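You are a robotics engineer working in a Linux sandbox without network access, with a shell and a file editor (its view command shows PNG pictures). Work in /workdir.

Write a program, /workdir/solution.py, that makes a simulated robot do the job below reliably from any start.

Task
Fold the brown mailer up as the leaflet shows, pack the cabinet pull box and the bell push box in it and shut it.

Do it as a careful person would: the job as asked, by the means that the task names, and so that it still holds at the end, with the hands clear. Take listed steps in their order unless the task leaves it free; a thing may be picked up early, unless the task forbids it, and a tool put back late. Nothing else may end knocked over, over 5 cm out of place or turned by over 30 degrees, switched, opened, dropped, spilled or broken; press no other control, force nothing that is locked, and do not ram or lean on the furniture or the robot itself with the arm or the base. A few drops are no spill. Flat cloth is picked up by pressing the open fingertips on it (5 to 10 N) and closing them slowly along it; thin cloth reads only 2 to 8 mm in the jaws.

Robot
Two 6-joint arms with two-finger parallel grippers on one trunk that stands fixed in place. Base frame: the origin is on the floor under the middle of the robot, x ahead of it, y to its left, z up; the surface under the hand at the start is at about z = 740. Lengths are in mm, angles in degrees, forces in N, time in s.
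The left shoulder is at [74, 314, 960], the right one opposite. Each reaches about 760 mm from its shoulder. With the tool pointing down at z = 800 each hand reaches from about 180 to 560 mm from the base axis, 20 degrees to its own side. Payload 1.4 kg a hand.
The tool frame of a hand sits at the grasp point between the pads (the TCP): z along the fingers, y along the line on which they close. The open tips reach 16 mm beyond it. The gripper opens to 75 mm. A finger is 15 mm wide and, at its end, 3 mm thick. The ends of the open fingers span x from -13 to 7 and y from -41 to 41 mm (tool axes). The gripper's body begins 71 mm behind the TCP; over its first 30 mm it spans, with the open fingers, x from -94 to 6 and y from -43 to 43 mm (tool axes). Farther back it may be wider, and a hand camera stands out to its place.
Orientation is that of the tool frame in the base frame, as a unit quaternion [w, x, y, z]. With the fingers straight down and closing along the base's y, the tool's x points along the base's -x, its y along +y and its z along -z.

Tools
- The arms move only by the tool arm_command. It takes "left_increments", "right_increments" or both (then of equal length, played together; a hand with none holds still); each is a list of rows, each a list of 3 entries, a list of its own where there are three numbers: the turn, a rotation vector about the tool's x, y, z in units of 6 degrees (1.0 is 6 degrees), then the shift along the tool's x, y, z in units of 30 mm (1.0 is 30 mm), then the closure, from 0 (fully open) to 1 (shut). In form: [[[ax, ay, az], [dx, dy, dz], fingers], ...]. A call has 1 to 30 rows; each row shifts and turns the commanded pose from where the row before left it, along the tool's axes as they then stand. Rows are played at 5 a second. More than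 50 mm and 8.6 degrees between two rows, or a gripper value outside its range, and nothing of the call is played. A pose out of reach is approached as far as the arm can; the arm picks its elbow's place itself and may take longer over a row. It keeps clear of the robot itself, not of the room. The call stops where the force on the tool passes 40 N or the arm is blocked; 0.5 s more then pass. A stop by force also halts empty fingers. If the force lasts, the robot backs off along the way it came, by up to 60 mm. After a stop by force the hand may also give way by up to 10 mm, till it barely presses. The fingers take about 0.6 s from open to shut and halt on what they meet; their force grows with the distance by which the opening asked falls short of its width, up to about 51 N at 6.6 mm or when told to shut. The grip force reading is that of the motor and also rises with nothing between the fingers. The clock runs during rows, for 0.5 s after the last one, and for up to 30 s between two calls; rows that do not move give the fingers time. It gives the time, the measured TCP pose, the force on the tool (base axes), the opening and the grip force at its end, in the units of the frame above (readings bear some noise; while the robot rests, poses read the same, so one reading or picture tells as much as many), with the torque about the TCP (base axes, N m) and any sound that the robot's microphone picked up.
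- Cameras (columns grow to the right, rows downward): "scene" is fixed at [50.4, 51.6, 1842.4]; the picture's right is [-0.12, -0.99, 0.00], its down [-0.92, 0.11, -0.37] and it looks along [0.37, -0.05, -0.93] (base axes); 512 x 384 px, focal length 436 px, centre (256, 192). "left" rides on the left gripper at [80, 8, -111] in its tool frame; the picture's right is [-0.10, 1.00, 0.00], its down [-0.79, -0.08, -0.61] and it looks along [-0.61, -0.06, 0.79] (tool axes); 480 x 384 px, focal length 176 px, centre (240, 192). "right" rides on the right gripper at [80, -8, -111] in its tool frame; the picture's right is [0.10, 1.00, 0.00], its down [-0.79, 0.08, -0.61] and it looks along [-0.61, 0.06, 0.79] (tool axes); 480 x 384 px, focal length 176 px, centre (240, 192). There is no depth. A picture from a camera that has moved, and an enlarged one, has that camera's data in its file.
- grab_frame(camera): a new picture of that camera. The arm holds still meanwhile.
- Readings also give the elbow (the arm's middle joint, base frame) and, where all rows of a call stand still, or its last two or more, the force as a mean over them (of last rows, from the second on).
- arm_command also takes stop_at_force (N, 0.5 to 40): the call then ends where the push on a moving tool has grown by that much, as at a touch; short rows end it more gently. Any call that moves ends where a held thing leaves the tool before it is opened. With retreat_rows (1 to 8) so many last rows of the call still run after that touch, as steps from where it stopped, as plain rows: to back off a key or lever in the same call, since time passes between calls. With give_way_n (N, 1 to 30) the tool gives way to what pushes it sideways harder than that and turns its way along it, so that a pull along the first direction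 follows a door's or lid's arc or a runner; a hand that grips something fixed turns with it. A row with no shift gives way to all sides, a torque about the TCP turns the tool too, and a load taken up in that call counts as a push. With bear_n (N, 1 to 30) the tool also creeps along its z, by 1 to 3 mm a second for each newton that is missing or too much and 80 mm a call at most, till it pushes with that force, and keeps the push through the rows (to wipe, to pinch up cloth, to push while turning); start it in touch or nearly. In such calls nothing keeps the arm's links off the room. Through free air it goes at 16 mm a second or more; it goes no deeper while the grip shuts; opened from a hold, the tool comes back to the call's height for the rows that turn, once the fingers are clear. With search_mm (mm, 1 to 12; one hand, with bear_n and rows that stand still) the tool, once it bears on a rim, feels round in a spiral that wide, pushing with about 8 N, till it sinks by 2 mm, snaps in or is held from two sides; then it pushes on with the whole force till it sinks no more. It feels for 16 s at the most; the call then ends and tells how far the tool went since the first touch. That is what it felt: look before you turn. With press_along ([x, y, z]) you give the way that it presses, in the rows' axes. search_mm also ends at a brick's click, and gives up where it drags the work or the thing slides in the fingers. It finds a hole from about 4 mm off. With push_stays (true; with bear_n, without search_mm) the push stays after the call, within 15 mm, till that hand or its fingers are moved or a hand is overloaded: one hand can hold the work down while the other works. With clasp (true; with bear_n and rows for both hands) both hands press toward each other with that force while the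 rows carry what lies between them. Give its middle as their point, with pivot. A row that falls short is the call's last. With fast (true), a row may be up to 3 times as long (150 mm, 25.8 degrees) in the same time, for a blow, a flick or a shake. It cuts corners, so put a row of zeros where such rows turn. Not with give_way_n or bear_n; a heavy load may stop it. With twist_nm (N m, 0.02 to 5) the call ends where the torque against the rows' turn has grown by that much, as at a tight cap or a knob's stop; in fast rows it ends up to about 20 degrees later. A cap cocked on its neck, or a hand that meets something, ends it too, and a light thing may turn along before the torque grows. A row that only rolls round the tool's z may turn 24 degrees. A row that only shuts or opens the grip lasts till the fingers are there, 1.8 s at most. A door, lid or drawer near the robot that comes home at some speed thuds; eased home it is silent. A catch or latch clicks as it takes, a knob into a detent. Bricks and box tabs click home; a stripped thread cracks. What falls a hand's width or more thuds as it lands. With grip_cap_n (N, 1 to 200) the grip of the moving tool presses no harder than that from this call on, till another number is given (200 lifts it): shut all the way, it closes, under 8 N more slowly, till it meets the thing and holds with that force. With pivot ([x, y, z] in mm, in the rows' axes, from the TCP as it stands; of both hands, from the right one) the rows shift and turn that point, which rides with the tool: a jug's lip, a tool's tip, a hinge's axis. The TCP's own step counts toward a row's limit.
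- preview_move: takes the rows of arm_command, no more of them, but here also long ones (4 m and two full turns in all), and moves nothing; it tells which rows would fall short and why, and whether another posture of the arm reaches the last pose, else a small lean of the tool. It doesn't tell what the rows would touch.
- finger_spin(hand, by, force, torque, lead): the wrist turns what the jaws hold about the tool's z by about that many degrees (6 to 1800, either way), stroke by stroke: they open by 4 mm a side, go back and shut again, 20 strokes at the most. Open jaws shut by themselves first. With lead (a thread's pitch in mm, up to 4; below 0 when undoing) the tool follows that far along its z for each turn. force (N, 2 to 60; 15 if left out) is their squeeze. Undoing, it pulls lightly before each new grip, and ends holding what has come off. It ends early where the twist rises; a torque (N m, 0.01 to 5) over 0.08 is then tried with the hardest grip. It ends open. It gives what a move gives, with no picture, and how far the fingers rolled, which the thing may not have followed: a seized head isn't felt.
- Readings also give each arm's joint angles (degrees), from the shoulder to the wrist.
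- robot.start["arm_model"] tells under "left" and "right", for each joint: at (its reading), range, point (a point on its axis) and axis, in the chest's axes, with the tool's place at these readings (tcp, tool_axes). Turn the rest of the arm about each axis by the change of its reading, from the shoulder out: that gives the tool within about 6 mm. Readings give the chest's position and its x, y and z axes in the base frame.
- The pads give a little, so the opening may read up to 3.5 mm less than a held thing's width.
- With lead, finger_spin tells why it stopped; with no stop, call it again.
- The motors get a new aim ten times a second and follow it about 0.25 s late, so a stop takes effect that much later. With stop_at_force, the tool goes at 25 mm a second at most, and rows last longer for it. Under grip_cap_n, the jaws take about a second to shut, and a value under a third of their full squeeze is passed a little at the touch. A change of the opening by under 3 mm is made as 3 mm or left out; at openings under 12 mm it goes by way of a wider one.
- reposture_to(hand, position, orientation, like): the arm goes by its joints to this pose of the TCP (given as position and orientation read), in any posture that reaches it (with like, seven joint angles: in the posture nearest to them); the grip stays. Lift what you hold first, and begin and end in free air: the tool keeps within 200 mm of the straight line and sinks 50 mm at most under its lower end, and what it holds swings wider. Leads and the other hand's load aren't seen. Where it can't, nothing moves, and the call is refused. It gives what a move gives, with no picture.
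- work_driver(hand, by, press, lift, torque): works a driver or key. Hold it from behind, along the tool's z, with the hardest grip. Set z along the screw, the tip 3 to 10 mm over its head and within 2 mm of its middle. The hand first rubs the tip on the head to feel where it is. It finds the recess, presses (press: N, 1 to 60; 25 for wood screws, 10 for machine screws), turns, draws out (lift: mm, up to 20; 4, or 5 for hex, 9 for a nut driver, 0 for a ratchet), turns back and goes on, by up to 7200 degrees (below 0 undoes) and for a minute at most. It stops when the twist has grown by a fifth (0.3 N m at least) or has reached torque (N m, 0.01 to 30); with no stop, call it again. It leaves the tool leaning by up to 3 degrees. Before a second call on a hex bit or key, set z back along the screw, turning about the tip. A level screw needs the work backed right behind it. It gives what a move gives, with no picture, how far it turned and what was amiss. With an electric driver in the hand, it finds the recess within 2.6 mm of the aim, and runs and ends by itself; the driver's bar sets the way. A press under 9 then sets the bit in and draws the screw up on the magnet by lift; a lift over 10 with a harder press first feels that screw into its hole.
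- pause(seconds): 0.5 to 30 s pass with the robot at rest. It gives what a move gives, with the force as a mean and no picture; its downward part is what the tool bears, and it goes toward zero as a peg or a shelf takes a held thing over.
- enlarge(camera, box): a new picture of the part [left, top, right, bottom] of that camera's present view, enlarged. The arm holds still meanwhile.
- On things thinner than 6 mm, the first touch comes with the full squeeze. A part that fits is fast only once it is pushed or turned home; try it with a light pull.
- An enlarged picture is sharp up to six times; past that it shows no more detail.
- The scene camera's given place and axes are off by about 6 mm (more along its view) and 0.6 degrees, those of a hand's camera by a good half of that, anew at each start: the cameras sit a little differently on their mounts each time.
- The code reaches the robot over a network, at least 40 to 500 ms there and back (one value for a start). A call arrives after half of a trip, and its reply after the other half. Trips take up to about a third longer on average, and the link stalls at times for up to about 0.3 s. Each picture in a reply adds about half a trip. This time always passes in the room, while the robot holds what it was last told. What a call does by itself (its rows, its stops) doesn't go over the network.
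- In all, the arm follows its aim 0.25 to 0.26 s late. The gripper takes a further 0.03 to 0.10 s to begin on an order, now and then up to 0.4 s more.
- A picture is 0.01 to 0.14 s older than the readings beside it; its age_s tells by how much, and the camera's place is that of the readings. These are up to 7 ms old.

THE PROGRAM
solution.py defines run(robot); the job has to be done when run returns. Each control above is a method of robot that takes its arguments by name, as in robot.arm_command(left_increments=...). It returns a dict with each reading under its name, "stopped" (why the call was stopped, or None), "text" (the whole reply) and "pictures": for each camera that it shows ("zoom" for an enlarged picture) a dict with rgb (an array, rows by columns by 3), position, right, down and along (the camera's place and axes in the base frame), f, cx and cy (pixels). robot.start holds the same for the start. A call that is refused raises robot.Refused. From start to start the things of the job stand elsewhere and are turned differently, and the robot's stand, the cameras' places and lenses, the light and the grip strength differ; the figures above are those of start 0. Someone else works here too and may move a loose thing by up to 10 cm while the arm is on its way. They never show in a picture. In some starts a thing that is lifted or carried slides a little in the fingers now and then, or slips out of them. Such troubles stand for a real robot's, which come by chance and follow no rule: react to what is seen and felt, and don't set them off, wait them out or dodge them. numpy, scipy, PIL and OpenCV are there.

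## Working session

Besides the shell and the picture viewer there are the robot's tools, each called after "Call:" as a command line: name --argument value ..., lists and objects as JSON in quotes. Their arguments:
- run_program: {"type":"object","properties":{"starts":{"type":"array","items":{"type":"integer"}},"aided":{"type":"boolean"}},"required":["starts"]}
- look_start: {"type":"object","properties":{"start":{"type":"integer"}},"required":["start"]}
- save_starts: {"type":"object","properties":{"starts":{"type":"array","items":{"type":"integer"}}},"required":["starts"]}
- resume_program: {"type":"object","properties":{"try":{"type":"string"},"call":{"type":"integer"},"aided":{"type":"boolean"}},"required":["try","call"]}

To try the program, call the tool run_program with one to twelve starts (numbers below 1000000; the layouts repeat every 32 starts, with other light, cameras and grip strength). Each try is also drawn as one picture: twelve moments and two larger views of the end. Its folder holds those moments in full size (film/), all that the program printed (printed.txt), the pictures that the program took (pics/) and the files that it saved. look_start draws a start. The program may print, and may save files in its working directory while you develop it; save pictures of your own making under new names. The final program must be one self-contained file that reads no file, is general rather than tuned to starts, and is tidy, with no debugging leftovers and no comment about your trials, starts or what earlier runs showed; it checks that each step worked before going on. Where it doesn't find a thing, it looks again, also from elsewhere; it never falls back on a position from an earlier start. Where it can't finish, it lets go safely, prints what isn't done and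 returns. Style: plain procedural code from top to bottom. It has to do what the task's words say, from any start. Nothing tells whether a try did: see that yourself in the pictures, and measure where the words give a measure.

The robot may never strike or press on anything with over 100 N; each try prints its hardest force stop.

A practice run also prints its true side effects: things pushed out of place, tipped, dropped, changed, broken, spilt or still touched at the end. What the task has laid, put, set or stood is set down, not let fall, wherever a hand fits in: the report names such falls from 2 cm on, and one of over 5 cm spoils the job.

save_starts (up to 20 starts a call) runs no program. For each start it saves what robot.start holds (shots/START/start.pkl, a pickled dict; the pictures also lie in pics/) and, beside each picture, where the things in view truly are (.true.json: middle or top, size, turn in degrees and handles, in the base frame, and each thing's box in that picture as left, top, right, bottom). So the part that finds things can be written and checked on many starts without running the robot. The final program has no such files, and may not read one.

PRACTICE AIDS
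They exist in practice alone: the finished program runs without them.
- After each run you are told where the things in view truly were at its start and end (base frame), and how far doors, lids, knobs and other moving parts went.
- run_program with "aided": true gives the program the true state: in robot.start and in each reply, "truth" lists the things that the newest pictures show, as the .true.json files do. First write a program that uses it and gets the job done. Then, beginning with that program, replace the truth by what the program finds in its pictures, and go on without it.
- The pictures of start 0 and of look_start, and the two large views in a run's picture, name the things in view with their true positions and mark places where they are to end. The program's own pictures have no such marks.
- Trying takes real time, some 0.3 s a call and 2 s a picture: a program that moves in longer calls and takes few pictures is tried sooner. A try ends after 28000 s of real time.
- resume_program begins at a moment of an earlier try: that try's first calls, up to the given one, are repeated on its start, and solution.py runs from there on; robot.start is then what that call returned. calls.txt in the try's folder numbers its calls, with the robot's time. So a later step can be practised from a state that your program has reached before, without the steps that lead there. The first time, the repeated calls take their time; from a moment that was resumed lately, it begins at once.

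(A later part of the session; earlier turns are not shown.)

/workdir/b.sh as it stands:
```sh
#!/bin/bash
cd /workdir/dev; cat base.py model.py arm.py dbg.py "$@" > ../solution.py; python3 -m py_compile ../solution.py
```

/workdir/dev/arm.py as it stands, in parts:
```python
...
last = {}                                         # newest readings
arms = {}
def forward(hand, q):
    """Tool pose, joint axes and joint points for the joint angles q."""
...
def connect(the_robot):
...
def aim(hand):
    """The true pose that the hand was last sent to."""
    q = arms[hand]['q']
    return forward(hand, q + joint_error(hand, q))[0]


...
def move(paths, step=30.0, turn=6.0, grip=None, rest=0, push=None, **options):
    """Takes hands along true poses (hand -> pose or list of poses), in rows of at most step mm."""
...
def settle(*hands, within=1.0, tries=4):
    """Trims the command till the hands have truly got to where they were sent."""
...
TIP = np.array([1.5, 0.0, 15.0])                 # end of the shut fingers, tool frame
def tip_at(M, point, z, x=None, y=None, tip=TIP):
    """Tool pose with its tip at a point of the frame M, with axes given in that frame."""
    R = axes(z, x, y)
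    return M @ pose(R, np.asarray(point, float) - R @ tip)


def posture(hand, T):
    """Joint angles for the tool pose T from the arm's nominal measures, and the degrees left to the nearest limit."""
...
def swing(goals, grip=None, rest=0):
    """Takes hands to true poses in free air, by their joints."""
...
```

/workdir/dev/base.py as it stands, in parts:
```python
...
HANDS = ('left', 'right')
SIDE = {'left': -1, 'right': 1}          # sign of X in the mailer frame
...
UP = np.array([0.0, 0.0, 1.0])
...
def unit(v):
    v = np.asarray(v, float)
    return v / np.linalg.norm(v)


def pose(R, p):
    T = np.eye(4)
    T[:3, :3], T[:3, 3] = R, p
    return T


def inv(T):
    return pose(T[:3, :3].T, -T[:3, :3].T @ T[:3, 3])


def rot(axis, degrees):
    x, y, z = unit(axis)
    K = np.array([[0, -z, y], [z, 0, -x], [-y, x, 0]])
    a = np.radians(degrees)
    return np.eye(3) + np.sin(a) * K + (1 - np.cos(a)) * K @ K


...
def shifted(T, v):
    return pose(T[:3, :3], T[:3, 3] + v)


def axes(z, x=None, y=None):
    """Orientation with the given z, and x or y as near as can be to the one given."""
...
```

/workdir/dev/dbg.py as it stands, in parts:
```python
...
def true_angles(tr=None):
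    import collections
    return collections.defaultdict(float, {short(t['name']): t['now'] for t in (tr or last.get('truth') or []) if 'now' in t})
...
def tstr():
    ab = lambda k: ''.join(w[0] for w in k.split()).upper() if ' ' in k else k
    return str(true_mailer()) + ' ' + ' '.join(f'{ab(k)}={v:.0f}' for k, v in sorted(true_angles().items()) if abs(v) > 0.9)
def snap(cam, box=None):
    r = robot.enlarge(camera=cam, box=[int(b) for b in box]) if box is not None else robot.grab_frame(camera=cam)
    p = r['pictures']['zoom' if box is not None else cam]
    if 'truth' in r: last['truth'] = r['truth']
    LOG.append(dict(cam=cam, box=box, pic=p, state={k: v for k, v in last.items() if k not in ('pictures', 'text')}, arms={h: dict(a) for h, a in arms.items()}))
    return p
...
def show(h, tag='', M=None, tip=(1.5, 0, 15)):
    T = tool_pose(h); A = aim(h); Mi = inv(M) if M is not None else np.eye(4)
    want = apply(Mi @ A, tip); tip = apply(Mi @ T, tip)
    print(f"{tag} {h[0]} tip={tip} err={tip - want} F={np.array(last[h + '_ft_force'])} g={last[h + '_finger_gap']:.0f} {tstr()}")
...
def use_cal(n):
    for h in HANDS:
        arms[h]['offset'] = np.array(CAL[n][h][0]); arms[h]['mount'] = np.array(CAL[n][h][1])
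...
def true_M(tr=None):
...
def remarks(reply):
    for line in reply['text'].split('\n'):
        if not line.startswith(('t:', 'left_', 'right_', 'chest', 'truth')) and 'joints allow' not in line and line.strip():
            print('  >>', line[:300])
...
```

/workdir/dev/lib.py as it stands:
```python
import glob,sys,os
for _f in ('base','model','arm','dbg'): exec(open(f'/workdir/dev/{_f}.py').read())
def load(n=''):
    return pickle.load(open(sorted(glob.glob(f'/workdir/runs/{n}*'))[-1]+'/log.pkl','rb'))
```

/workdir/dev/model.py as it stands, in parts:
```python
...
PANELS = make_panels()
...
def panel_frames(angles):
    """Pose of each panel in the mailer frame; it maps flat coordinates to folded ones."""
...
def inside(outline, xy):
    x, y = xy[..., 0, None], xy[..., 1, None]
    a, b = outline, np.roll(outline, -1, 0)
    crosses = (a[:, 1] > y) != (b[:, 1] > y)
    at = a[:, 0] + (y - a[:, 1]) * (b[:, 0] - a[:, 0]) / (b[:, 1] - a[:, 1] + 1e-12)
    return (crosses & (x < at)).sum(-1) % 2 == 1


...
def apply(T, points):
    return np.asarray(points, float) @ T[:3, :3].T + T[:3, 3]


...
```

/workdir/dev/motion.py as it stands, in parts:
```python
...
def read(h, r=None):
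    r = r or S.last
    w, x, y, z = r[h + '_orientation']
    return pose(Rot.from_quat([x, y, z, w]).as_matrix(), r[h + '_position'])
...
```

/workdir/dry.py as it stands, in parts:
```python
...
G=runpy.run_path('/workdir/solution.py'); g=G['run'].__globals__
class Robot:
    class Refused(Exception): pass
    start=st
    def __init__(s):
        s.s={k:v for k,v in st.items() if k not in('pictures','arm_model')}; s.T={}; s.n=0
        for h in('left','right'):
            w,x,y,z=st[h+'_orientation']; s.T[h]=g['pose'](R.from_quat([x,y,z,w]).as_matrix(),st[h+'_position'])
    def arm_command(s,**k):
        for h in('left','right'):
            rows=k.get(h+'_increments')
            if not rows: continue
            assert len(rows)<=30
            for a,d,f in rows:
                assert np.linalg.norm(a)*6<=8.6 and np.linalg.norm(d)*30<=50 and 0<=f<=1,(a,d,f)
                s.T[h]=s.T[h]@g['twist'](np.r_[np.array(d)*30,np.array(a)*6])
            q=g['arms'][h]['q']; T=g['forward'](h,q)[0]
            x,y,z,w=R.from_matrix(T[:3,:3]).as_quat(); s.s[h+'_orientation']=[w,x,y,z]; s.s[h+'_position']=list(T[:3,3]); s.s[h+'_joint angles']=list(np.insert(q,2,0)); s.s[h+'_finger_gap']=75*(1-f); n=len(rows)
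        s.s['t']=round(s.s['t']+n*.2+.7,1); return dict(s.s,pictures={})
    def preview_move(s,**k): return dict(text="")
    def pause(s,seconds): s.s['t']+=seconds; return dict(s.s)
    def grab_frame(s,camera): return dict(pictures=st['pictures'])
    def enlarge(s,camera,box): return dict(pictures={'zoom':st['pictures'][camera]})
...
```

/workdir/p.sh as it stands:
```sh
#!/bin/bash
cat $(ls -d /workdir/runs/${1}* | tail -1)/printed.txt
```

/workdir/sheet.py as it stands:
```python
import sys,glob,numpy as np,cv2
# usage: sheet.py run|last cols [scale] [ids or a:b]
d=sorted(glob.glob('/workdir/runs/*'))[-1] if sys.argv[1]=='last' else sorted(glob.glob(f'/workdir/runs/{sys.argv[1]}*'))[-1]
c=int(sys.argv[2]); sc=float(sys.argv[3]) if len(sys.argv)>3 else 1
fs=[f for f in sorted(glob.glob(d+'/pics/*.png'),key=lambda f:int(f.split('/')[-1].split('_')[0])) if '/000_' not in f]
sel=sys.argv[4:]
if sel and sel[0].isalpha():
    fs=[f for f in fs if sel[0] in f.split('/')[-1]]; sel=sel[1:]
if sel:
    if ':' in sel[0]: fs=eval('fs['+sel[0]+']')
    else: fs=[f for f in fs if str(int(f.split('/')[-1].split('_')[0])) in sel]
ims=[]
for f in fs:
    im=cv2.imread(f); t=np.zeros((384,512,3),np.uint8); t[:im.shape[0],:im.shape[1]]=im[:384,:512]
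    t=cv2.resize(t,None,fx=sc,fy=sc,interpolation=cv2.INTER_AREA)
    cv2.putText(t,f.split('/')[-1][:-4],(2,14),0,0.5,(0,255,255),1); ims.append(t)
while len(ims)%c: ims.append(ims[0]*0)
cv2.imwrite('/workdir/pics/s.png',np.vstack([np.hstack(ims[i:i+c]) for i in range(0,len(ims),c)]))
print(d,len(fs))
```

Call:
run_program --starts '[27]' --aided true

```text
start 27: the program crashed; ended at 55 s after 36 calls; force stops 2, the hardest at 46 N; side effects: none; picture: runs/017_start27/film.png
truly, at the start (base frame, mm): brown mailer middle [400.0, 18.0, 741.0], turned -85.0 degrees; cabinet pull box middle [483.0, 303.0, 750.0], turned 154.0 degrees; brown mailer inside top [404.0, 18.0, 743.0], turned -85.0 degrees; bell push box middle [556.0, -218.0, 750.0], turned -144.0 degrees; brown mailer left inner wall middle [384.0, 223.0, 741.0], turned to 0.0 degrees (shut 90.0, open 0.0); brown mailer right inner wall middle [417.0, -186.0, 741.0], turned to 0.0 degrees (shut 90.0, open 0.0); brown mailer left wall top middle [387.0, 186.0, 741.0], turned to 0.0 degrees (shut 90.0, open 0.0); brown mailer right wall top middle [414.0, -150.0, 741.0], turned to 0.0 degrees (shut 90.0, open 0.0); leaflet middle [755.0, -404.0, 873.0], turned -91.0 degrees; brown mailer left outer wall middle [390.0, 150.0, 741.0], turned to 0.0 degrees (shut 90.0, open 0.0); brown mailer right front ear middle [317.0, -112.0, 741.0], turned to -0.0 degrees (shut 90.0, open 0.0)
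truly, at the end (base frame, mm): brown mailer middle [400.0, 26.0, 742.0], turned -89.0 degrees; cabinet pull box middle [483.0, 303.0, 750.0], turned 154.0 degrees; brown mailer inside top [404.0, 26.0, 743.0], turned -89.0 degrees; bell push box middle [556.0, -218.0, 750.0], turned -144.0 degrees; brown mailer right front ear middle [309.0, -98.0, 745.0], turned to 0.0 degrees (shut 90.0, open 0.0); brown mailer left front ear middle [305.0, 147.0, 745.0], turned to 0.0 degrees (shut 90.0, open 0.0); brown mailer front wall middle [306.0, 25.0, 746.0], turned to 7.2 degrees (shut 90.0, open 0.0); brown mailer right outer wall middle [403.0, -106.0, 742.0], turned to 0.3 degrees (shut 90.0, open 0.0); brown mailer left outer wall middle [398.0, 158.0, 742.0], turned to 0.0 degrees (shut 90.0, open 0.0); brown mailer left wall top middle [398.0, 195.0, 742.0], turned to 0.0 degrees (shut 90.0, open 0.0); brown mailer left inner wall middle [397.0, 231.0, 742.0], turned to 0.0 degrees (shut 90.0, open 0.0); brown mailer right inner wall middle [404.0, -179.0, 742.0], turned to -0.0 degrees (shut 90.0, open 0.0); brown mailer right back ear middle [496.0, -95.0, 742.0], turned to 0.0 degrees (shut 90.0, open 0.0); brown mailer back wall middle [496.0, 28.0, 742.0], turned to -0.1 degrees (shut 90.0, open 0.0); brown mailer left back ear middle [492.0, 150.0, 742.0], turned to 0.0 degrees (shut 90.0, open 0.0); brown mailer right lid wing middle [591.0, -83.0, 742.0], turned to 0.0 degrees (shut 90.0, open 0.0)
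truly, parts that move: brown mailer left inner wall turns from 90 (shut) to 0 (open) degrees: 0 at the start, 0 to 0 on the way, 0 at the end; brown mailer right inner wall turns from 90 (shut) to 0 (open) degrees: 0 at the start, 0 to 0 on the way, -0 at the end; brown mailer left wall top turns from 90 (shut) to 0 (open) degrees: 0 at the start, 0 to 0 on the way, 0 at the end; brown mailer right wall top turns from 90 (shut) to 0 (open) degrees: 0 at the start, 0 to 0 on the way, -0 at the end; brown mailer left outer wall turns from 90 (shut) to 0 (open) degrees: 0 at the start, 0 to 0.1 on the way, 0 at the end; brown mailer right front ear turns from 90 (shut) to 0 (open) degrees: -0 at the start, -0 to -0 on the way, 0 at the end; brown mailer left front ear turns from 90 (shut) to 0 (open) degrees: -0 at the start, -0 to -0 on the way, 0 at the end; brown mailer right outer wall turns from 90 (shut) to 0 (open) degrees: 0 at the start, 0 to 0.4 on the way, 0.3 at the end
ront=6
     B r tip=[  62.9 -141.     1.5] err=[ 17.9 -10.1   3. ] F=[-0.7 -2.  27. ] g=75 400,16,742,-86,0 front=6
  >> stops so far: 2, the hardest at 46 N
  >> stopped in row 7 (right hand): the force on the tool passed its limit at 42 N (the readings are from after the stop); the commanded pose is now the measured one
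stopped: stopped in row 7 (right hand): the force on the tool passed its limit at 42 N (the readings are from after the stop); the commanded pose is now the measured one
   A r tip=[ 63.8 -63.7   3.5] err=[0. 0. 0.] F=[-1.5 -0.6  5.1] g=75 400,16,742,-86,0 front=6
     B r tip=[  64.4 -139.7    2.6] err=[0. 0. 0.] F=[-1.5 -0.6  5.1] g=75 400,16,742,-86,0 front=6
  >> stops so far: 2, the hardest at 46 N
   shut 8.0 50.1 r tip=[  59.8 -141.1    5.2] err=[ 14.8 -10.1   6.8] F=[-0.5  1.1  5.8] g=50 399,18,742,-87,0 front=10
  >> stops so far: 2, the hardest at 46 N
   10 0.1 31.1 r tip=[  52.3 -134.7   14.7] err=[ 7.3 -4.9  0.1] F=[-4.5 -3.3  4.8] g=31 406,25,742,-88,1 front=3
  >> stops so far: 2, the hardest at 46 N
   20 35.4 0.0 r tip=[  47.7 -130.7   22.8] err=[ 2.7 -4.2 -4.7] F=[-5.7 -4.9  1.6] g=0 400,26,742,-89,0 front=7
out of reach right [326. -33. 777.] 13 [ 42.  72.  47.  88.  70. -58.]
  >> right hand out of reach, approached as far as the arm can: row 6 (row 6: joint 4 at its end (1 is at the shoulder); short by 13.0 mm and 2.0 degrees)
  >> stops so far: 2, the hardest at 46 N
   35 35.9 0.0 r tip=[  47.6 -124.7   34.6] err=[  8.3 -14.9  -3. ] F=[-7.5 -5.1  1.6] g=0 400,26,742,-89,0 front=7
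out of reach right [335. -32. 782.] 72 [ 39.  90.  13.  88.  64. -65.]
Traceback (most recent call last):
  File "solution.py", line 451, in run
    move({h:P(a)},turn=3); show(h,f"   {a} {last[h+'_finger_force']} {last[h+'_finger_gap']}",M,B)
    ~~~~^^^^^^^^^^^^^^^^^
  File "solution.py", line 302, in move
    return send(rows, **options)
  File "solution.py", line 267, in send
    reply = robot.arm_command(**{h + '_increments': r[i:i + 30] for h, r in rows.items()}, **options)
Refused: row 2 steps farther than a row can; nothing moved
```

```bash
cd /workdir && ./p.sh | cut -c1-200 | head -32; python3 sheet.py last 2 1 left
```

```text
F22 N10 A r tip=[ 42.7 -54.1   3.4] err=[-2.3  0.9  1.9] F=[ 2.3  3.6 12.9] g=75 400,18,741,-85,0 
     B r tip=[  42.4 -130.     0.3] err=[-2.7  0.9  1.9] F=[ 2.3  3.6 12.9] g=75 400,18,741,-85,0 
   A r tip=[ 43.9 -57.6   0.2] err=[-1.1 -2.5 -1.3] F=[ 2.1  0.3 25.7] g=75 400,18,741,-85,0 
     B r tip=[  43.7 -133.5   -1.5] err=[-1.3 -2.6  0. ] F=[ 2.1  0.3 25.7] g=75 400,18,741,-85,0 
   shut 6.9 72.8 r tip=[  43.7 -133.3   -1.5] err=[-1.3 -2.4  0. ] F=[-0.8 -0.1 26.5] g=73 400,18,742,-85,0 
   10 12.0 70.6 r tip=[  41.5 -128.8   14.2] err=[-3.5  1.  -0.5] F=[-4.3 -1.7 22.4] g=71 400,18,741,-85,0 front=12
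   20 8.1 70.0 r tip=[  41.2 -124.    25.7] err=[-3.8  2.4 -1.7] F=[-4.3 -1.4 22.7] g=70 400,18,741,-85,0 front=22
out of reach right [326. -31. 777.] 17 [ 42.  72.  45.  88.  70. -58.]
   35 0.2 16.8 r tip=[ 38.  -99.   26.7] err=[ 0.1  8.8 -9. ] F=[ 4.6  1.1 20.9] g=17 400,20,741,-86,0 front=9
out of reach right [336. -31. 782.] 136 [ 39.  77.  38.  85.  64. -65.]
  >> stops so far: 1, the hardest at 46 N
  >> stopped in row 4 (right hand): the force on the tool passed its limit at 46 N (the readings are from after the stop); the commanded pose is now the measured one
stopped: stopped in row 4 (right hand): the force on the tool passed its limit at 46 N (the readings are from after the stop); the commanded pose is now the measured one
   50 0.2 0.0 r tip=[  39.6 -100.2   24.3] err=[0. 0. 0.] F=[4.9 3.6 2.8] g=0 390,14,742,-85,0 front=8
  >> stops so far: 1, the hardest at 46 N
  opened 400,16,742,-86,0 front=8
  >> stops so far: 1, the hardest at 46 N
out of reach right [343. -25. 798.] 30 [ 41.  72.  40.  88.  69. -58.]
  >> right hand out of reach, approached as far as the arm can: row 1 (row 1: joint 4 at its end (1 is at the shoulder); short by 20.0 mm and 3.0 degrees)
  >> stops so far: 1, the hardest at 46 N
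   free 400,16,742,-86,0 front=8
  >> stops so far: 1, the hardest at 46 N
  >> stops so far: 1, the hardest at 46 N
  >> stops so far: 1, the hardest at 46 N
  >> stops so far: 1, the hardest at 46 N
  >> stops so far: 1, the hardest at 46 N
  >> stops so far: 1, the hardest at 46 N
  >> stops so far: 1, the hardest at 46 N
F25 N16 A r tip=[ 62.2 -65.    1.6] err=[ 17.2 -10.    0.1] F=[-0.7 -2.  27. ] g=75 400,16,742,-86,0 front=6
     B r tip=[  62.9 -141.     1.5] err=[ 17.9 -10.1   3. ] F=[-0.7 -2.  27. ] g=75 400,16,742,-86,0 front=6
  >> stops so far: 2, the hardest at 46 N
  >> stopped in row 7 (right hand): the force on the tool passed its limit at 42 N (the readings are from after the stop); the commanded pose is now the measured one
/workdir/runs/017_start27 4
```

View /workdir/pics/s.png

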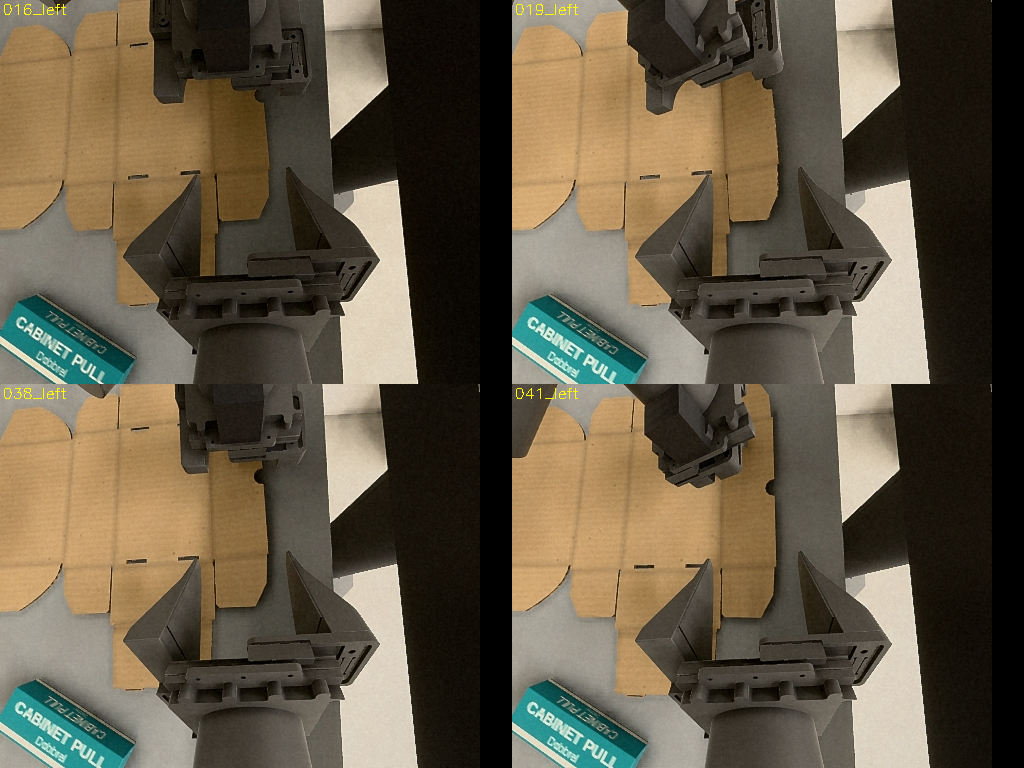

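```bash
cd /workdir
python3 - <<'E'
exec(open('/workdir/dev/lib.py').read())
class R: pass
r=R(); r.start=pickle.load(open('/workdir/shots/27/start.pkl','rb')); connect(r)
for h in HANDS:
    print(arms[h]['range'].T)
    q=np.array([0,0,90,90,90,0.]); T,ax,pt=forward(h,q); print(pt,ax,T,sep='\n')
print(r.start['text'][:1500])
E
```

```text
[[-148.  -88.    2.  -88.    2. -118.]
 [ 173.  118.  175.   88.  178.  118.]]
[[  59.9  300.   919.1]
 [  80.   300.   960. ]
 [  79.9  300.  1224. ]
 [ 324.9  300.  1284. ]
 [ 364.4  300.1 1210. ]
 [ 324.9  300.  1174.6]]
[[ 0.  0. -1.]
 [-0.  1.  0.]
 [-0.  1. -0.]
 [-0.  1. -0.]
 [ 1.  0. -0.]
 [ 0. -0.  1.]]
[[  -1.    -0.    -0.   280.9]
 [  -0.     1.    -0.   300. ]
 [   0.    -0.    -1.  1043.6]
 [   0.     0.     0.     1. ]]
[[-148.  -88.    2.  -88.    2. -118.]
 [ 173.  118.  175.   88.  178.  118.]]
[[  59.9 -300.   919.1]
 [  79.9 -300.   960. ]
 [  79.9 -300.  1224. ]
 [ 324.9 -300.  1284. ]
 [ 364.3 -300.  1210. ]
 [ 324.9 -300.  1174.7]]
[[ 0.  0.  1.]
 [-0.  1.  0.]
 [-0.  1.  0.]
 [-0.  1. -0.]
 [-1.  0.  0.]
 [-0. -0. -1.]]
[[  -1.     0.    -0.   280.9]
 [   0.     1.    -0.  -300. ]
 [   0.    -0.    -1.  1043.7]
 [   0.     0.     0.     1. ]]
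t: 0.0
left_position: [311.3, 540.5, 953.0]
left_orientation: [0.001, -0.004, 1.0, 0.008]
left_ft_force: [0.3, 0.2, 0.3]
left_wrist_torque: [0.01, 0.04, -0.01]
left_finger_gap: 75.0
left_finger_force: 0.1
left_joint angles: [-38.9, 23.7, 0.0, 81.9, 73.7, 90.6, -38.4]
left_elbow: [158.0, 379.0, 1202.0]
right_position: [338.5, -506.3, 952.3]
right_orientation: [0.002, 0.003, 1.0, -0.009]
right_ft_force: [-0.8, 0.3, -0.4]
right_wrist_torque: [0.0, 0.0, 0.0]
right_finger_gap: 75.0
right_finger_force: 0.0
right_joint angles: [-32.3, 24.2, 0.0, 81.4, 73.7, 90.7, -31.9]
right_elbow: [168.0, -368.9, 1200.9]
chest position: [-0.1, -0.0, 960.0]
chest axes: [[1.0, -0.0002, 0.0], [0.0002, 1.0, 0.0], [0.0, 0.0, 1.0]]
```

```bash
cd /workdir && cat > dev/check.py <<'E'
# clearance model (offline)
def _finger():
    P=[]
    for z in (15,10,3,-5,-15,-25,-35,-45,-55,-66):
        x0=np.interp(-z,[-15,35,52,70],[-4,-50,-94,-94]); t=np.interp(-z,[-15,12,55,70],[2.5,6.5,22,22])
        for x in np.linspace(x0,7,max(2,int((7-x0)/9))):
            P+= [(x,0,z),(x,t,z)]
    return np.array(P,float)
FING=_finger()
BODY=np.array([(x,y,-81,10) for x in np.linspace(-84,-4,6) for y in np.linspace(-33,33,5)]+[(-44,0,z,29) for z in (-112,-125,-140)]+[(-44,0,-166,34)]
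   +[(x,0,-118,14) for x in (-5,15,35,55)]+[(86,y,-118,21) for y in (-8,8)],float)
def hand_balls(T,gap):
    F=np.vstack([(FING+[0,gap/2,0])*[1,s,1] for s in (1,-1)])
    return np.c_[apply(T,np.vstack([F,BODY[:,:3]])),np.r_[np.zeros(len(F)),BODY[:,3]]]
def arm_balls(h,q,gap):
    T,ax,pt=forward(h,q); w=apply(T,[-44.3,0,-166])
    L=[(pt[1],pt[2],40),(pt[2],pt[3],38),(pt[3],w,33),(w,pt[4]+unit(pt[4]-w)*10,30)]
    return np.vstack([hand_balls(T,gap)]+[np.c_[np.linspace(a,b,int(np.linalg.norm(b-a)/25)+2),np.full(int(np.linalg.norm(b-a)/25)+2,r)] for a,b,r in L])
def gap_between(A,B):
    from scipy.spatial.distance import cdist
    return (cdist(A[:,:3],B[:,:3])-A[:,3:]-B[:,3]).min()
def gap_plate(A):
    A=A[A[:,0]<400]; A=A[np.hypot(A[:,0]-70,np.abs(A[:,1])-300)>110]
    if not len(A): return 200
    d=np.maximum(np.abs(A[:,:3]-[32,0,886])-[133,425,7],0)
    return (np.linalg.norm(d,axis=1)-A[:,3]).min()
def gap_panels(A,M,ang):
    out={}
    for n,F in panel_frames(ang).items():
        p=apply(inv(M@F),A[:,:3]); o=PANELS[n][3]; a=o; b=np.roll(o,-1,0)
        t=np.clip(((p[:,None,:2]-a)*(b-a)).sum(-1)/((b-a)**2).sum(-1),0,1)
        d=np.linalg.norm(p[:,None,:2]-a-t[...,None]*(b-a),axis=-1).min(1)*~inside(o,p[:,:2])
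        out[n]=(np.hypot(d,np.maximum(np.abs(p[:,2])-1.5,0))-A[:,3]).min()
    return out
def margin(h,q):
    lo,hi=arms[h]['range'].T
    return min((q-lo).min(),(hi-q).min(),q[2]-25)
E
python3 - <<'E'
s=open('/workdir/dry.py').read()
s=s.replace("class Robot:","exec(open('/workdir/dev/check.py').read(),g)\nclass Robot:")
s=s.replace("""        for h in('left','right'):
            rows=k.get(h+'_increments')
            if not rows: continue
            assert len(rows)<=30
""","""        worst=[999,999,999,999]; n=max(len(k.get(h+'_increments') or []) for h in g['HANDS'])
        if not hasattr(s,'q'): s.q={h:g['read_joints'](h) for h in g['HANDS']}; s.gap={h:75 for h in g['HANDS']}
        TT=dict(s.T)
        for i in range(n):
            for h in g['HANDS']:
                if k.get(h+'_increments'):
                    a,d,f=k[h+'_increments'][i]; TT[h]=TT[h]@g['twist'](np.r_[np.array(d)*30,np.array(a)*6]); s.q[h]=g['inverse'](h,TT[h],s.q[h],False)[0]; s.gap[h]=75*(1-f)
            if i%2==0 or i==n-1:
                B={h:g['arm_balls'](h,s.q[h],s.gap[h]) for h in g['HANDS']}
                worst=np.minimum(worst,[g['gap_between'](B['left'],B['right']),min(map(g['gap_plate'],B.values())),g['margin']('left',s.q['left']),g['margin']('right',s.q['right'])])
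        s.n+=1
        if worst[0]<25 or worst[1]<20 or min(worst[2:])<4: print('  !! call',s.n,'arms,plate,jl,jr',np.round(worst),s.q['left'].round() if worst[2]<4 else '',s.q['right'].round() if worst[3]<4 else '')
        for h in('left','right'):
            rows=k.get(h+'_increments')
            if not rows: continue
            assert len(rows)<=30
""")
open('/workdir/dry.py','w').write(s)
E
./b.sh e6.py; python3 dry.py 27 | grep -v tip= | cut -c1-150 | head -30
```

```text
  !! call 9 arms,plate,jl,jr [-12.  73.  33.  60.]  
  !! call 10 arms,plate,jl,jr [-20.  73.  33.  65.]  
  !! call 11 arms,plate,jl,jr [10. 75. 36. 53.]  
   free 400,18,741,-85,0 
  !! call 16 arms,plate,jl,jr [-26.  73.  33.  52.]  
  !! call 17 arms,plate,jl,jr [-23.  73.  33.  58.]  
  !! call 18 arms,plate,jl,jr [-5. 75. 36. 45.]  
   free 400,18,741,-85,0 
  !! call 23 arms,plate,jl,jr [ 3. 61. 33. 62.]  
  !! call 24 arms,plate,jl,jr [-6. 73. 33. 61.]  
   free 400,18,741,-85,0 
  !! call 30 arms,plate,jl,jr [-38.  72.  28.  60.]  
  !! call 31 arms,plate,jl,jr [-35.  72.  28.  67.]  
  !! call 32 arms,plate,jl,jr [-12.  74.  31.  53.]  
   free 400,18,741,-85,0 
dry ok, t= 55.3
```

```bash
cd /workdir && cat >> dev/lib.py <<'E'
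exec(open('/workdir/dev/check.py').read())
class _R: pass
_r=_R(); _r.start=pickle.load(open('/workdir/shots/27/start.pkl','rb')); connect(_r)
def Mat(x,y,yaw): return pose(rot(UP,yaw),[x,y,741.5])
def ok(h,T,gap=75):
    q,m=posture(h,T); B=arm_balls(h,q,gap)
    return m,gap_plate(B),(B[len(FING)*2:,2]-B[len(FING)*2:,3]).min()-740
E
python3 - <<'E'
exec(open('/workdir/dev/lib.py').read())
for Mx in (330,360,400):
  M=Mat(Mx,0,-90)
  for X in (-45,45):
    for b in (0,15,30,40):
        out=[]
        for a in (0,20,30,40,50,60):
            R=rot([-1,0,0],a)@rot([0,1,0],b)@axes([0,0,-1],x=[1,0,0])
            T=M@pose(R,np.array([X,-55,1.5])-R@[7,-38.5,15]); out.append(ok('right',T)[0])
        print(Mx,X,b,np.round(out),np.round(ok('right',T)[1:]))
E
```

```text
330 -45 0 [ 44.  24.  11.  -9. -24. -33.] [16. 50.]
330 -45 15 [ 66.  46.  34.  19.   0. -26.] [19. 46.]
330 -45 30 [51. 55. 47. 40. 27.  7.] [63. 42.]
330 -45 40 [41. 50. 42. 34. 28. 22.] [81. 34.]
330 45 0 [ 56.  36.  24.  11.  -5. -25.] [37. 46.]
330 45 15 [47. 52. 39. 25.  9. -8.] [62. 46.]
330 45 30 [33. 50. 47. 40. 24.  6.] [79. 42.]
330 45 40 [25. 42. 40. 34. 30. 17.] [87. 34.]
360 -45 0 [ 41.  18.   2. -18. -26. -39.] [16. 51.]
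360 -45 15 [ 63.  41.  27.  10. -18. -28.] [19. 48.]
360 -45 30 [56. 54. 47. 35. 17. -8.] [41. 42.]
360 -45 40 [46. 48. 41. 34. 28. 17.] [68. 34.]
360 45 0 [ 54.  32.  19.   4. -15. -36.] [16. 47.]
360 45 15 [ 52.  47.  33.  18.   1. -20.] [44. 46.]
360 45 30 [39. 53. 47. 33. 16. -3.] [67. 42.]
360 45 40 [31. 45. 40. 35. 27.  8.] [77. 34.]
400 -45 0 [ 32.   5. -12. -24. -39. -54.] [18. 54.]
400 -45 15 [ 59.  30.  13. -11. -20. -37.] [19. 50.]
400 -45 30 [ 63.  54.  38.  20.  -0. -22.] [20. 44.]
400 -45 40 [54. 47. 40. 34. 20. -4.] [39. 34.]
400 45 0 [ 51.  25.  10.  -8. -30. -38.] [17. 50.]
400 45 15 [ 59.  40.  25.   8. -13. -34.] [19. 47.]
400 45 30 [ 47.  53.  40.  23.   5. -19.] [41. 42.]
400 45 40 [40. 45. 40. 34. 16. -5.] [60. 34.]
```

```bash
cd /workdir && sed -i "s/'chest', 'truth'))/'chest', 'truth', 'stops so far'))/" dev/dbg.py && cat > dev/e8.py <<'E'
def run(r):
    connect(r); use_cal(27)
    down=axes([0,0,-1],x=[-1,0,0])
    swing({h:pose(down,[250,-SIDE[h]*400,950]) for h in HANDS})
    snap('scene')
    M=true_M(); V=lambda *v: M[:3,:3]@v
    h='right'; A=np.array([7,-38.5,15]); B=np.array([7,37.5,15])
    R0=rot([0,1,0],30)@axes([0,0,-1],x=[1,0,0])
    def P(a,z=1.5):
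        R=rot([-1,0,0],a)@R0
        return M@pose(R,np.array([45,-55,z])-R@A)
    F,N=20,10
    swing({h:P(-2.6,50)})
    for stroke in range(3):
        M=true_M()
        move({h:P(-2.6,8)},step=15,rest=2,grip=0); settle(h)
        arms[h]['tip']=np.array([7,-10,15])
        move({h:P(-2.6)},step=3); move({h:P(-2.6)},push={h:V(0,0,-8)},rest=1)
        arms[h]['tip']=np.array([7,-30,15])
        move({h:P(-2.6)},push={h:V(0,0,-F)},rest=1); show(h,'   A',M,A)
        move({h:P(-2.6)},grip=1,rest=8,grip_cap_n=N); show(h,f"   shut {last[h+'_finger_force']} {last[h+'_finger_gap']}",M,B)
        arms[h]['tip']=A
        for a in (20,36):
            move({h:P(a)},turn=3); show(h,f"   {a} {last[h+'_finger_force']} {last[h+'_finger_gap']}",M,B)
        move({h:aim(h)},grip=0,rest=3); print('  opened',tstr())
        move({h:P(10)});move({h:aim(h)},push={h:V(0,0,0)}); move({h:P(0,10)},rest=1); print('   free',tstr())
        if true_angles()['front']>55: break
    move({h:P(0,90)})
    arms[h]['tip']=TIP
    def W(a,rr):
        R=rot([-1,0,0],-90)@R0
        return M@panel_frames({'front':a})['front']@pose(R,np.array([45,-61.5-rr,0])-R@[7,0,15])
    for goal in (80,100,115,125):
        M=true_M(); a=true_angles()['front']
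        move({h:W(a,90)},grip=.4); move({h:W(a,30)},step=15,rest=1); settle(h)
        move({h:W(a,30)},grip=1,rest=6,grip_cap_n=25); show(h,f"   pinch {last[h+'_finger_gap']}",M)
        move({h:W(a,30)},push={h:V(0,0,-4)})
        move({h:[W(b,30) for b in np.linspace(a,goal,8)]},turn=4,rest=2); show(h,f'  turn {goal}',M)
        move({h:[W(b,30) for b in np.linspace(goal,goal-20,4)]},push={h:V(0,0,0)},turn=4)
        move({h:aim(h)},grip=.4,rest=3); print('   free',tstr())
        move({h:W(goal-20,90)})
    last.update(r.pause(seconds=20)); print('later',tstr())
E
./b.sh e8.py && python3 dry.py 27 | grep -v tip= | cut -c1-150 | grep -v free
```

```text
  opened 400,18,741,-85,0 
  opened 400,18,741,-85,0 
  opened 400,18,741,-85,0 
out of reach right [237. -42. 742.] 304 [ 86.  91. 172. -88. 142. -90.]
  !! call 37 arms,plate,jl,jr [245. -38.  19.   2.]  [ 86.  94. 170. -86. 143. -94.]Traceback (most recent call last):
  File "/workdir/dry.py", line 43, in <module>
    r=Robot(); G['run'](r); print('dry ok, t=',r.s['t'])
               ~~~~~~~~^^^
  File "/workdir/solution.py", line 464, in run
    move({h:W(a,90)},grip=.4); move({h:W(a,30)},step=15,rest=1); settle(h)
    ~~~~^^^^^^^^^^^^^^^^^^^^^
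  File "/workdir/solution.py", line 302, in move
    return send(rows, **options)
  File "/workdir/solution.py", line 267, in send
    reply = robot.arm_command(**{h + '_increments': r[i:i + 30] for h, r in rows.items()}, **options)
  File "/workdir/dry.py", line 34, in arm_command
    assert np.linalg.norm(a)*6<=8.6 and np.linalg.norm(d)*30<=50 and 0<=f<=1,(a,d,f)
           ^^^^^^^^^^^^^^^^^^^^^^^^^^^^^^^^^^^^^^^^^^^^^^^^^^^^^^^^^^^^^^^^^
AssertionError: ([-0.7060103950666504, 0.9029626475394158, -1.7830570438421336], [0.7934242802744937, 1.4142696779275525, -0.2425270981135507], 0.4)
```

```bash
cd /workdir && sed -i "s/a=true_angles()\['front'\]$/a=max(50,true_angles()['front'])/" dev/e8.py && ./b.sh e8.py && python3 dry.py 27 | grep -v tip= | cut -c1-150 | grep -v free
```

```text
  opened 400,18,741,-85,0 
  opened 400,18,741,-85,0 
  opened 400,18,741,-85,0 
  !! call 37 arms,plate,jl,jr [288.   1.  19.  20.]  
  !! call 38 arms,plate,jl,jr [292.  15.  19.  22.]  
  !! call 39 arms,plate,jl,jr [316.  17.  19.  26.]  
  !! call 40 arms,plate,jl,jr [327.   4.  19.  24.]  
  !! call 41 arms,plate,jl,jr [321.   4.  19.  24.]  
  !! call 45 arms,plate,jl,jr [292.   1.  19.  20.]  
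  !! call 46 arms,plate,jl,jr [292.  15.  19.  22.]  
  !! call 47 arms,plate,jl,jr [316.  17.  19.  26.]  
  !! call 48 arms,plate,jl,jr [327.   4.  19.  24.]  
  !! call 49 arms,plate,jl,jr [321.   4.  19.  24.]  
  !! call 53 arms,plate,jl,jr [290.   1.  19.  20.]  
  !! call 54 arms,plate,jl,jr [291.  13.  19.  22.]  
  !! call 55 arms,plate,jl,jr [316.  17.  19.  26.]  
  !! call 56 arms,plate,jl,jr [327.   4.  19.  24.]  
  !! call 57 arms,plate,jl,jr [321.   4.  19.  24.]  
  !! call 61 arms,plate,jl,jr [289.   1.  19.  20.]  
  !! call 62 arms,plate,jl,jr [292.  15.  19.  22.]  
  !! call 63 arms,plate,jl,jr [316.  17.  19.  26.]  
  !! call 64 arms,plate,jl,jr [327.   4.  19.  24.]  
  !! call 65 arms,plate,jl,jr [321.   4.  19.  13.]  
later 400,18,741,-85,0 
dry ok, t= 151.6
```

Call:
run_program --starts '[27]' --aided true

```text
start 27: the program crashed; ended at 167 s after 87 calls; force stops 1, the hardest at 47 N; side effects: return mailer front is still touched; picture: runs/018_start27/film.png
truly, at the start (base frame, mm): brown mailer middle [400.0, 18.0, 741.0], turned -85.0 degrees; cabinet pull box middle [483.0, 303.0, 750.0], turned 154.0 degrees; brown mailer inside top [404.0, 18.0, 743.0], turned -85.0 degrees; bell push box middle [556.0, -218.0, 750.0], turned -144.0 degrees; brown mailer left inner wall middle [384.0, 223.0, 741.0], turned to 0.0 degrees (shut 90.0, open 0.0); brown mailer right inner wall middle [417.0, -186.0, 741.0], turned to 0.0 degrees (shut 90.0, open 0.0); brown mailer left wall top middle [387.0, 186.0, 741.0], turned to 0.0 degrees (shut 90.0, open 0.0); brown mailer right wall top middle [414.0, -150.0, 741.0], turned to 0.0 degrees (shut 90.0, open 0.0); leaflet middle [755.0, -404.0, 873.0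], turned -91.0 degrees; brown mailer left outer wall middle [390.0, 150.0, 741.0], turned to 0.0 degrees (shut 90.0, open 0.0); brown mailer right front ear middle [317.0, -112.0, 741.0], turned to -0.0 degrees (shut 90.0, open 0.0)
truly, at the end (base frame, mm): brown mailer middle [504.0, 61.0, 742.0], turned -75.0 degrees; cabinet pull box middle [494.0, 328.0, 750.0], turned 171.0 degrees; brown mailer inside top [508.0, 62.0, 743.0], turned -75.0 degrees; brown mailer front wall middle [451.0, 48.0, 774.0], turned to 101.5 degrees (shut 90.0, open 0.0); brown mailer right front ear middle [482.0, -71.0, 773.0], turned to 0.0 degrees (shut 90.0, open 0.0); brown mailer right outer wall middle [537.0, -66.0, 742.0], turned to 0.0 degrees (shut 90.0, open 0.0); brown mailer right wall top middle [547.0, -102.0, 742.0], turned to -0.0 degrees (shut 90.0, open 0.0); brown mailer back wall middle [596.0, 86.0, 742.0], turned to -0.0 degrees (shut 90.0, open 0.0); brown mailer right back ear middle [625.0, -33.0, 742.0], turned to 0.2 degrees (shut 90.0, open 0.0); brown mailer right inner wall middle [556.0, -137.0, 742.0], turned to -0.0 degrees (shut 90.0, open 0.0); brown mailer left front ear middle [420.0, 166.0, 773.0], turned to -0.0 degrees (shut 90.0, open 0.0); brown mailer left outer wall middle [470.0, 189.0, 742.0], turned to 0.1 degrees (shut 90.0, open 0.0); brown mailer left back ear middle [563.0, 204.0, 742.0], turned to 0.0 degrees (shut 90.0, open 0.0); brown mailer left wall top middle [461.0, 225.0, 742.0], turned to 0.0 degrees (shut 90.0, open 0.0); brown mailer lid middle [686.0, 109.0, 741.0], turned to 0.0 degrees (shut 90.0, open 0.0); brown mailer right lid wing middle [715.0, 1.0, 742.0], turned to 0.1 degrees (shut 90.0, open 0.0)
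truly, parts that move: brown mailer left inner wall turns from 90 (shut) to 0 (open) degrees: 0 at the start, 0 to 0 on the way, 0 at the end; brown mailer right inner wall turns from 90 (shut) to 0 (open) degrees: 0 at the start, 0 to 0 on the way, -0 at the end; brown mailer left wall top turns from 90 (shut) to 0 (open) degrees: 0 at the start, 0 to 0 on the way, 0 at the end; brown mailer right wall top turns from 90 (shut) to 0 (open) degrees: 0 at the start, 0 to 0 on the way, -0 at the end; brown mailer left outer wall turns from 90 (shut) to 0 (open) degrees: 0 at the start, 0 to 0.3 on the way, 0.1 at the end; brown mailer right front ear turns from 90 (shut) to 0 (open) degrees: -0 at the start, -0 to -0 on the way, 0 at the end; brown mailer left front ear turns from 90 (shut) to 0 (open) degrees: -0 at the start, -0 to -0 on the way, -0 at the end; brown mailer right outer wall turns from 90 (shut) to 0 (open) degrees: 0 at the start, 0 to 0.4 on the way, 0 at the end
 17 (right hand): the held thing left the tool; the commanded pose is now the measured one
stopped: stopped in row 17 (right hand): the held thing left the tool; the commanded pose is now the measured one
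  turn 100 r tip=[ 41.7 -40.1  20.3] err=[0. 0. 0.] F=[-0.8 -0.5  1.1] g=0 479,40,742,-82,0 front=14
   free 470,36,742,-82,0 front=18
   pinch 0.0 r tip=[ 44.2 -86.4  18.3] err=[ 3.9 -3.9 -6.8] F=[0.8 0.2 2.7] g=0 486,45,742,-80,0 front=17
  turn 115 r tip=[ 48.3 -42.6  18.9] err=[  8.1   5.1 -10.8] F=[-1.2 -0.4  2.2] g=0 482,48,742,-75,0 front=18
   free 474,43,742,-75,0 front=18
  >> stopped in row 2 (right hand): the force on the tool passed its limit at 47 N (the readings are from after the stop); the commanded pose is now the measured one
stopped: stopped in row 2 (right hand): the force on the tool passed its limit at 47 N (the readings are from after the stop); the commanded pose is now the measured one
   pinch 2.8 r tip=[ 40.2 -77.   39. ] err=[-0.1  5.5 13.9] F=[-0.2  0.4 -1.3] g=3 497,54,742,-75,0 front=45
out of reach right [444. -13. 784.] 57 [ 29.  78.  27.  85.  55. -73.]
out of reach right [452. -11. 780.] 73 [ 29.  80.  27.  80.  53. -75.]
  turn 125 r tip=[ 32.1 -13.1  52.2] err=[-3.8 13.4 39.9] F=[ 0.4 -2.2 17. ] g=3 504,61,742,-75,0 front=102
out of reach right [452. -11. 780.] 62 [ 29.  77.  32.  78.  53. -74.]
out of reach right [447. -12. 782.] 50 [ 29.  76.  32.  79.  54. -73.]
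out of reach right [442. -13. 785.] 7 [ 30.  86.  10.  88.  55. -73.]
out of reach right [437. -14. 786.] 250 [ 30. 118.   2.  88.  57. -73.]
Traceback (most recent call last):
  File "solution.py", line 468, in run
    move({h:[W(b,30) for b in np.linspace(goal,goal-20,4)]},push={h:V(0,0,0)},turn=4)
    ~~~~^^^^^^^^^^^^^^^^^^^^^^^^^^^^^^^^^^^^^^^^^^^^^^^^^^^^^^^^^^^^^^^^^^^^^^^^^^^^^
  File "solution.py", line 302, in move
    return send(rows, **options)
  File "solution.py", line 267, in send
    reply = robot.arm_command(**{h + '_increments': r[i:i + 30] for h, r in rows.items()}, **options)
Refused: row 11 steps farther than a row can; nothing moved
```

```bash
cd /workdir && ./p.sh | cut -c1-170 | head -28
```

```text
   A r tip=[ 49.7 -60.3  -3.4] err=[ 4.7 -5.3 -4.9] F=[ 2.5  0.1 22.7] g=75 400,18,742,-85,0 
   shut 8.7 73.4 r tip=[  48.9 -136.4   -4.4] err=[ 3.9 -5.5 -2.5] F=[ 0.9  0.9 22.8] g=73 400,18,742,-85,0 
   20 9.9 70.3 r tip=[  44.7 -124.7   25.5] err=[-0.3  1.7 -2. ] F=[-4.4  1.1 20.5] g=70 400,18,741,-85,0 front=24
   36 0.1 19.9 r tip=[  46.5 -103.5   27.1] err=[  1.5  13.  -19.1] F=[ 0.3  1.3 15.3] g=20 399,17,742,-85,0 front=11
  opened 399,17,742,-85,0 front=11
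   free 400,17,742,-85,0 front=9
   A r tip=[ 52.  -61.2  -2.4] err=[ 7.  -6.2 -3.9] F=[ 2.7 -0.9 23.2] g=74 400,17,742,-85,0 front=9
   shut 8.7 69.4 r tip=[  50.4 -138.7   -4.3] err=[ 5.4 -7.8 -2.4] F=[ 0.3 -1.7 23.9] g=69 399,17,742,-85,0 front=9
   20 8.2 66.4 r tip=[  47.1 -126.2   24.2] err=[ 2.1  0.2 -3.2] F=[-4.  -0.3 20.1] g=66 399,17,742,-85,0 front=32
   36 20.7 61.9 r tip=[  46.2 -115.4   41.4] err=[ 1.2  1.1 -4.8] F=[-5.1 -0.8 20. ] g=62 401,17,741,-85,0 front=47
  opened 401,17,742,-85,0 front=18
   free 401,17,742,-85,0 front=15
   A r tip=[ 51.3 -59.8  -2.6] err=[ 6.3 -4.8 -4.1] F=[ 4.   2.5 19.1] g=74 401,17,742,-85,0 front=15
   shut 11.0 68.0 r tip=[  49.7 -136.8   -4.2] err=[ 4.7 -5.9 -2.2] F=[-0.2  1.4 20.7] g=68 401,17,742,-85,0 front=15
   20 7.6 64.4 r tip=[  45.9 -126.3   23.8] err=[ 0.9  0.1 -3.7] F=[-4.1 -0.3 19.1] g=64 401,17,742,-85,0 front=38
   36 8.4 61.3 r tip=[  45.2 -115.6   40.2] err=[ 0.2  0.8 -5.9] F=[-3.9  0.3 19.5] g=61 402,17,741,-85,0 front=53
  opened 402,17,742,-85,0 front=22
   free 402,18,742,-85,0 front=19
   pinch 0.0 r tip=[ 41.7 -83.9  23.2] err=[ 1.4 -1.4 -1.9] F=[ 0.1 -2.3 -1.2] g=0 416,21,742,-84,0 front=17
  turn 80 r tip=[ 52.8 -89.2  10.3] err=[ 12.6 -22.  -21.9] F=[-4.6 -2.3  2.2] g=0 411,21,742,-82,1 front=10
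   free 403,19,744,-85,2 front=9
   pinch 3.4 r tip=[ 36.  -57.3  37.2] err=[-4.3 25.3 12.1] F=[-2.5 -0.9  2.3] g=3 452,35,741,-87,0 front=38
  >> stopped in row 17 (right hand): the held thing left the tool; the commanded pose is now the measured one
stopped: stopped in row 17 (right hand): the held thing left the tool; the commanded pose is now the measured one
  turn 100 r tip=[ 41.7 -40.1  20.3] err=[0. 0. 0.] F=[-0.8 -0.5  1.1] g=0 479,40,742,-82,0 front=14
   free 470,36,742,-82,0 front=18
   pinch 0.0 r tip=[ 44.2 -86.4  18.3] err=[ 3.9 -3.9 -6.8] F=[0.8 0.2 2.7] g=0 486,45,742,-80,0 front=17
  turn 115 r tip=[ 48.3 -42.6  18.9] err=[  8.1   5.1 -10.8] F=[-1.2 -0.4  2.2] g=0 482,48,742,-75,0 front=18
```

```bash
cd /workdir
cat > dev/e9.py <<'E'
def run(r):
    connect(r); use_cal(27)
    down=axes([0,0,-1],x=[-1,0,0])
    swing({h:pose(down,[250,-SIDE[h]*400,950]) for h in HANDS})
    snap('scene')
    M=true_M(); V=lambda *v: M[:3,:3]@v
    h='right'; A=np.array([7,-38.5,15]); B=np.array([7,37.5,15])
    R0=rot([0,1,0],20)@axes([0,0,-1],x=[1,0,0])
    def P(a,z=1.5):
        R=rot([-1,0,0],a)@R0
        return M@pose(R,np.array([45,-54,z])-R@A)
    L=lambda z: tip_at(M,[-115,10,z],[0.3,0,-1],x=[0,-1,0])
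    arms['left']['grip']=1
    swing({h:P(-2.6,50),'left':L(50)})
    move({'left':L(3)},step=10); move({'left':L(3)},push={'left':V(0,0,-22)})
    move({h:P(-2.6,8)},step=15,rest=2,grip=0); settle(h)
    arms[h]['tip']=np.array([7,-10,15])
    move({h:P(-2.6)},step=3); move({h:P(-2.6)},push={h:V(0,0,-8)},rest=1)
    arms[h]['tip']=np.array([7,-30,15])
    move({h:P(-2.6)},push={h:V(0,0,-20)},rest=1); show(h,'   A',M,A)
    move({h:P(-2.6)},grip=1,rest=8,grip_cap_n=12); show(h,f"   shut {last[h+'_finger_force']} {last[h+'_finger_gap']}",M,B)
    arms[h]['tip']=A
    move({h:P(26)},turn=3); show(h,f"    {last[h+'_finger_force']} {last[h+'_finger_gap']}",M,B)
    move({h:aim(h)},grip=0,rest=3); print('  opened',tstr())
    move({h:aim(h)},push={h:V(0,0,0)}); move({h:P(10,30)},rest=1); print('   free',tstr())
    FT=[1.5,37.5,15]; arms[h]['tip']=FT
    R=lambda Y,Z,al=40: tip_at(M,[45,Y,Z],[0,np.tan(np.radians(al)),-1],x=[1,0,0],tip=FT)
    Q=lambda a,r=58: R(-61.5-r*np.cos(np.radians(a))-1.5*np.sin(np.radians(a)),r*np.sin(np.radians(a))-1.5*np.cos(np.radians(a)),np.interp(a,[0,40,90,150],[40,20,25,10]))
    move({h:R(-140,40)}); move({h:R(-138,3)},step=10,rest=1); settle(h); move({h:Q(4)},step=5); show(h,'under',M,FT)
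    a0=4
    for a,hold in ((45,0),(45,20),(70,0),(90,0),(90,25),(110,0),(130,0),(150,0),(150,20)):
        M=true_M()
        move({h:[Q(b) for b in np.arange(a0,a,8)]+[Q(a)]},step=10,rest=1); show(h,f'push {a}',M,FT)
        if hold: last.update(r.pause(seconds=hold)); show(h,f' held',M,FT)
        a0=a*.25
        move({h:[Q(b) for b in np.arange(a,a0,-10)]},step=14,rest=2); print('   free',tstr())
    last.update(r.pause(seconds=20)); print('later',tstr())
E
./b.sh e9.py && python3 dry.py 27 | grep -v tip= | cut -c1-150 | grep -v free
```

```text
  opened 400,18,741,-85,0 
  !! call 14 arms,plate,jl,jr [103.   6.  60.  49.]  
  !! call 15 arms,plate,jl,jr [ 91. -19.  60.  48.]  
  !! call 16 arms,plate,jl,jr [84. -8. 60. 50.]  
  !! call 17 arms,plate,jl,jr [85.  9. 60. 52.]  
  !! call 19 arms,plate,jl,jr [91. 17. 60. 53.]  
  !! call 21 arms,plate,jl,jr [85. 17. 60. 53.]  
later 400,18,741,-85,0 
dry ok, t= 169.6
```

```bash
cd /workdir && python3 - <<'E'
s=open('dev/e9.py').read()
s=s.replace("rot([0,1,0],20)","rot([0,1,0],28)")
s=s.replace("""    FT=[1.5,37.5,15];""","""    move({h:P(10,60)}); move({'left':L(3)},push={'left':V(0,0,-10)}); move({'left':shifted(L(3),V(0,45,0))},step=8,push={'left':V(0,2.5,-10)}); move({'left':aim('left')},push={'left':V(0,0,-22)}); M=true_M(); print(tstr())
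    FT=[1.5,37.5,15];""").replace("[40,20,25,10]","[35,20,25,10]").replace("al=40","al=35")
open('dev/e9.py','w').write(s)
E
./b.sh e9.py && python3 dry.py 27 | grep -v tip= | cut -c1-150 | grep -v free
```

```text
  opened 400,18,741,-85,0 
400,18,741,-85,0 
  !! call 18 arms,plate,jl,jr [114.  20.  52.  51.]  
  !! call 19 arms,plate,jl,jr [100.  -3.  52.  50.]  
  !! call 20 arms,plate,jl,jr [89.  8. 52. 52.]  
later 400,18,741,-85,0 
dry ok, t= 176.0
```

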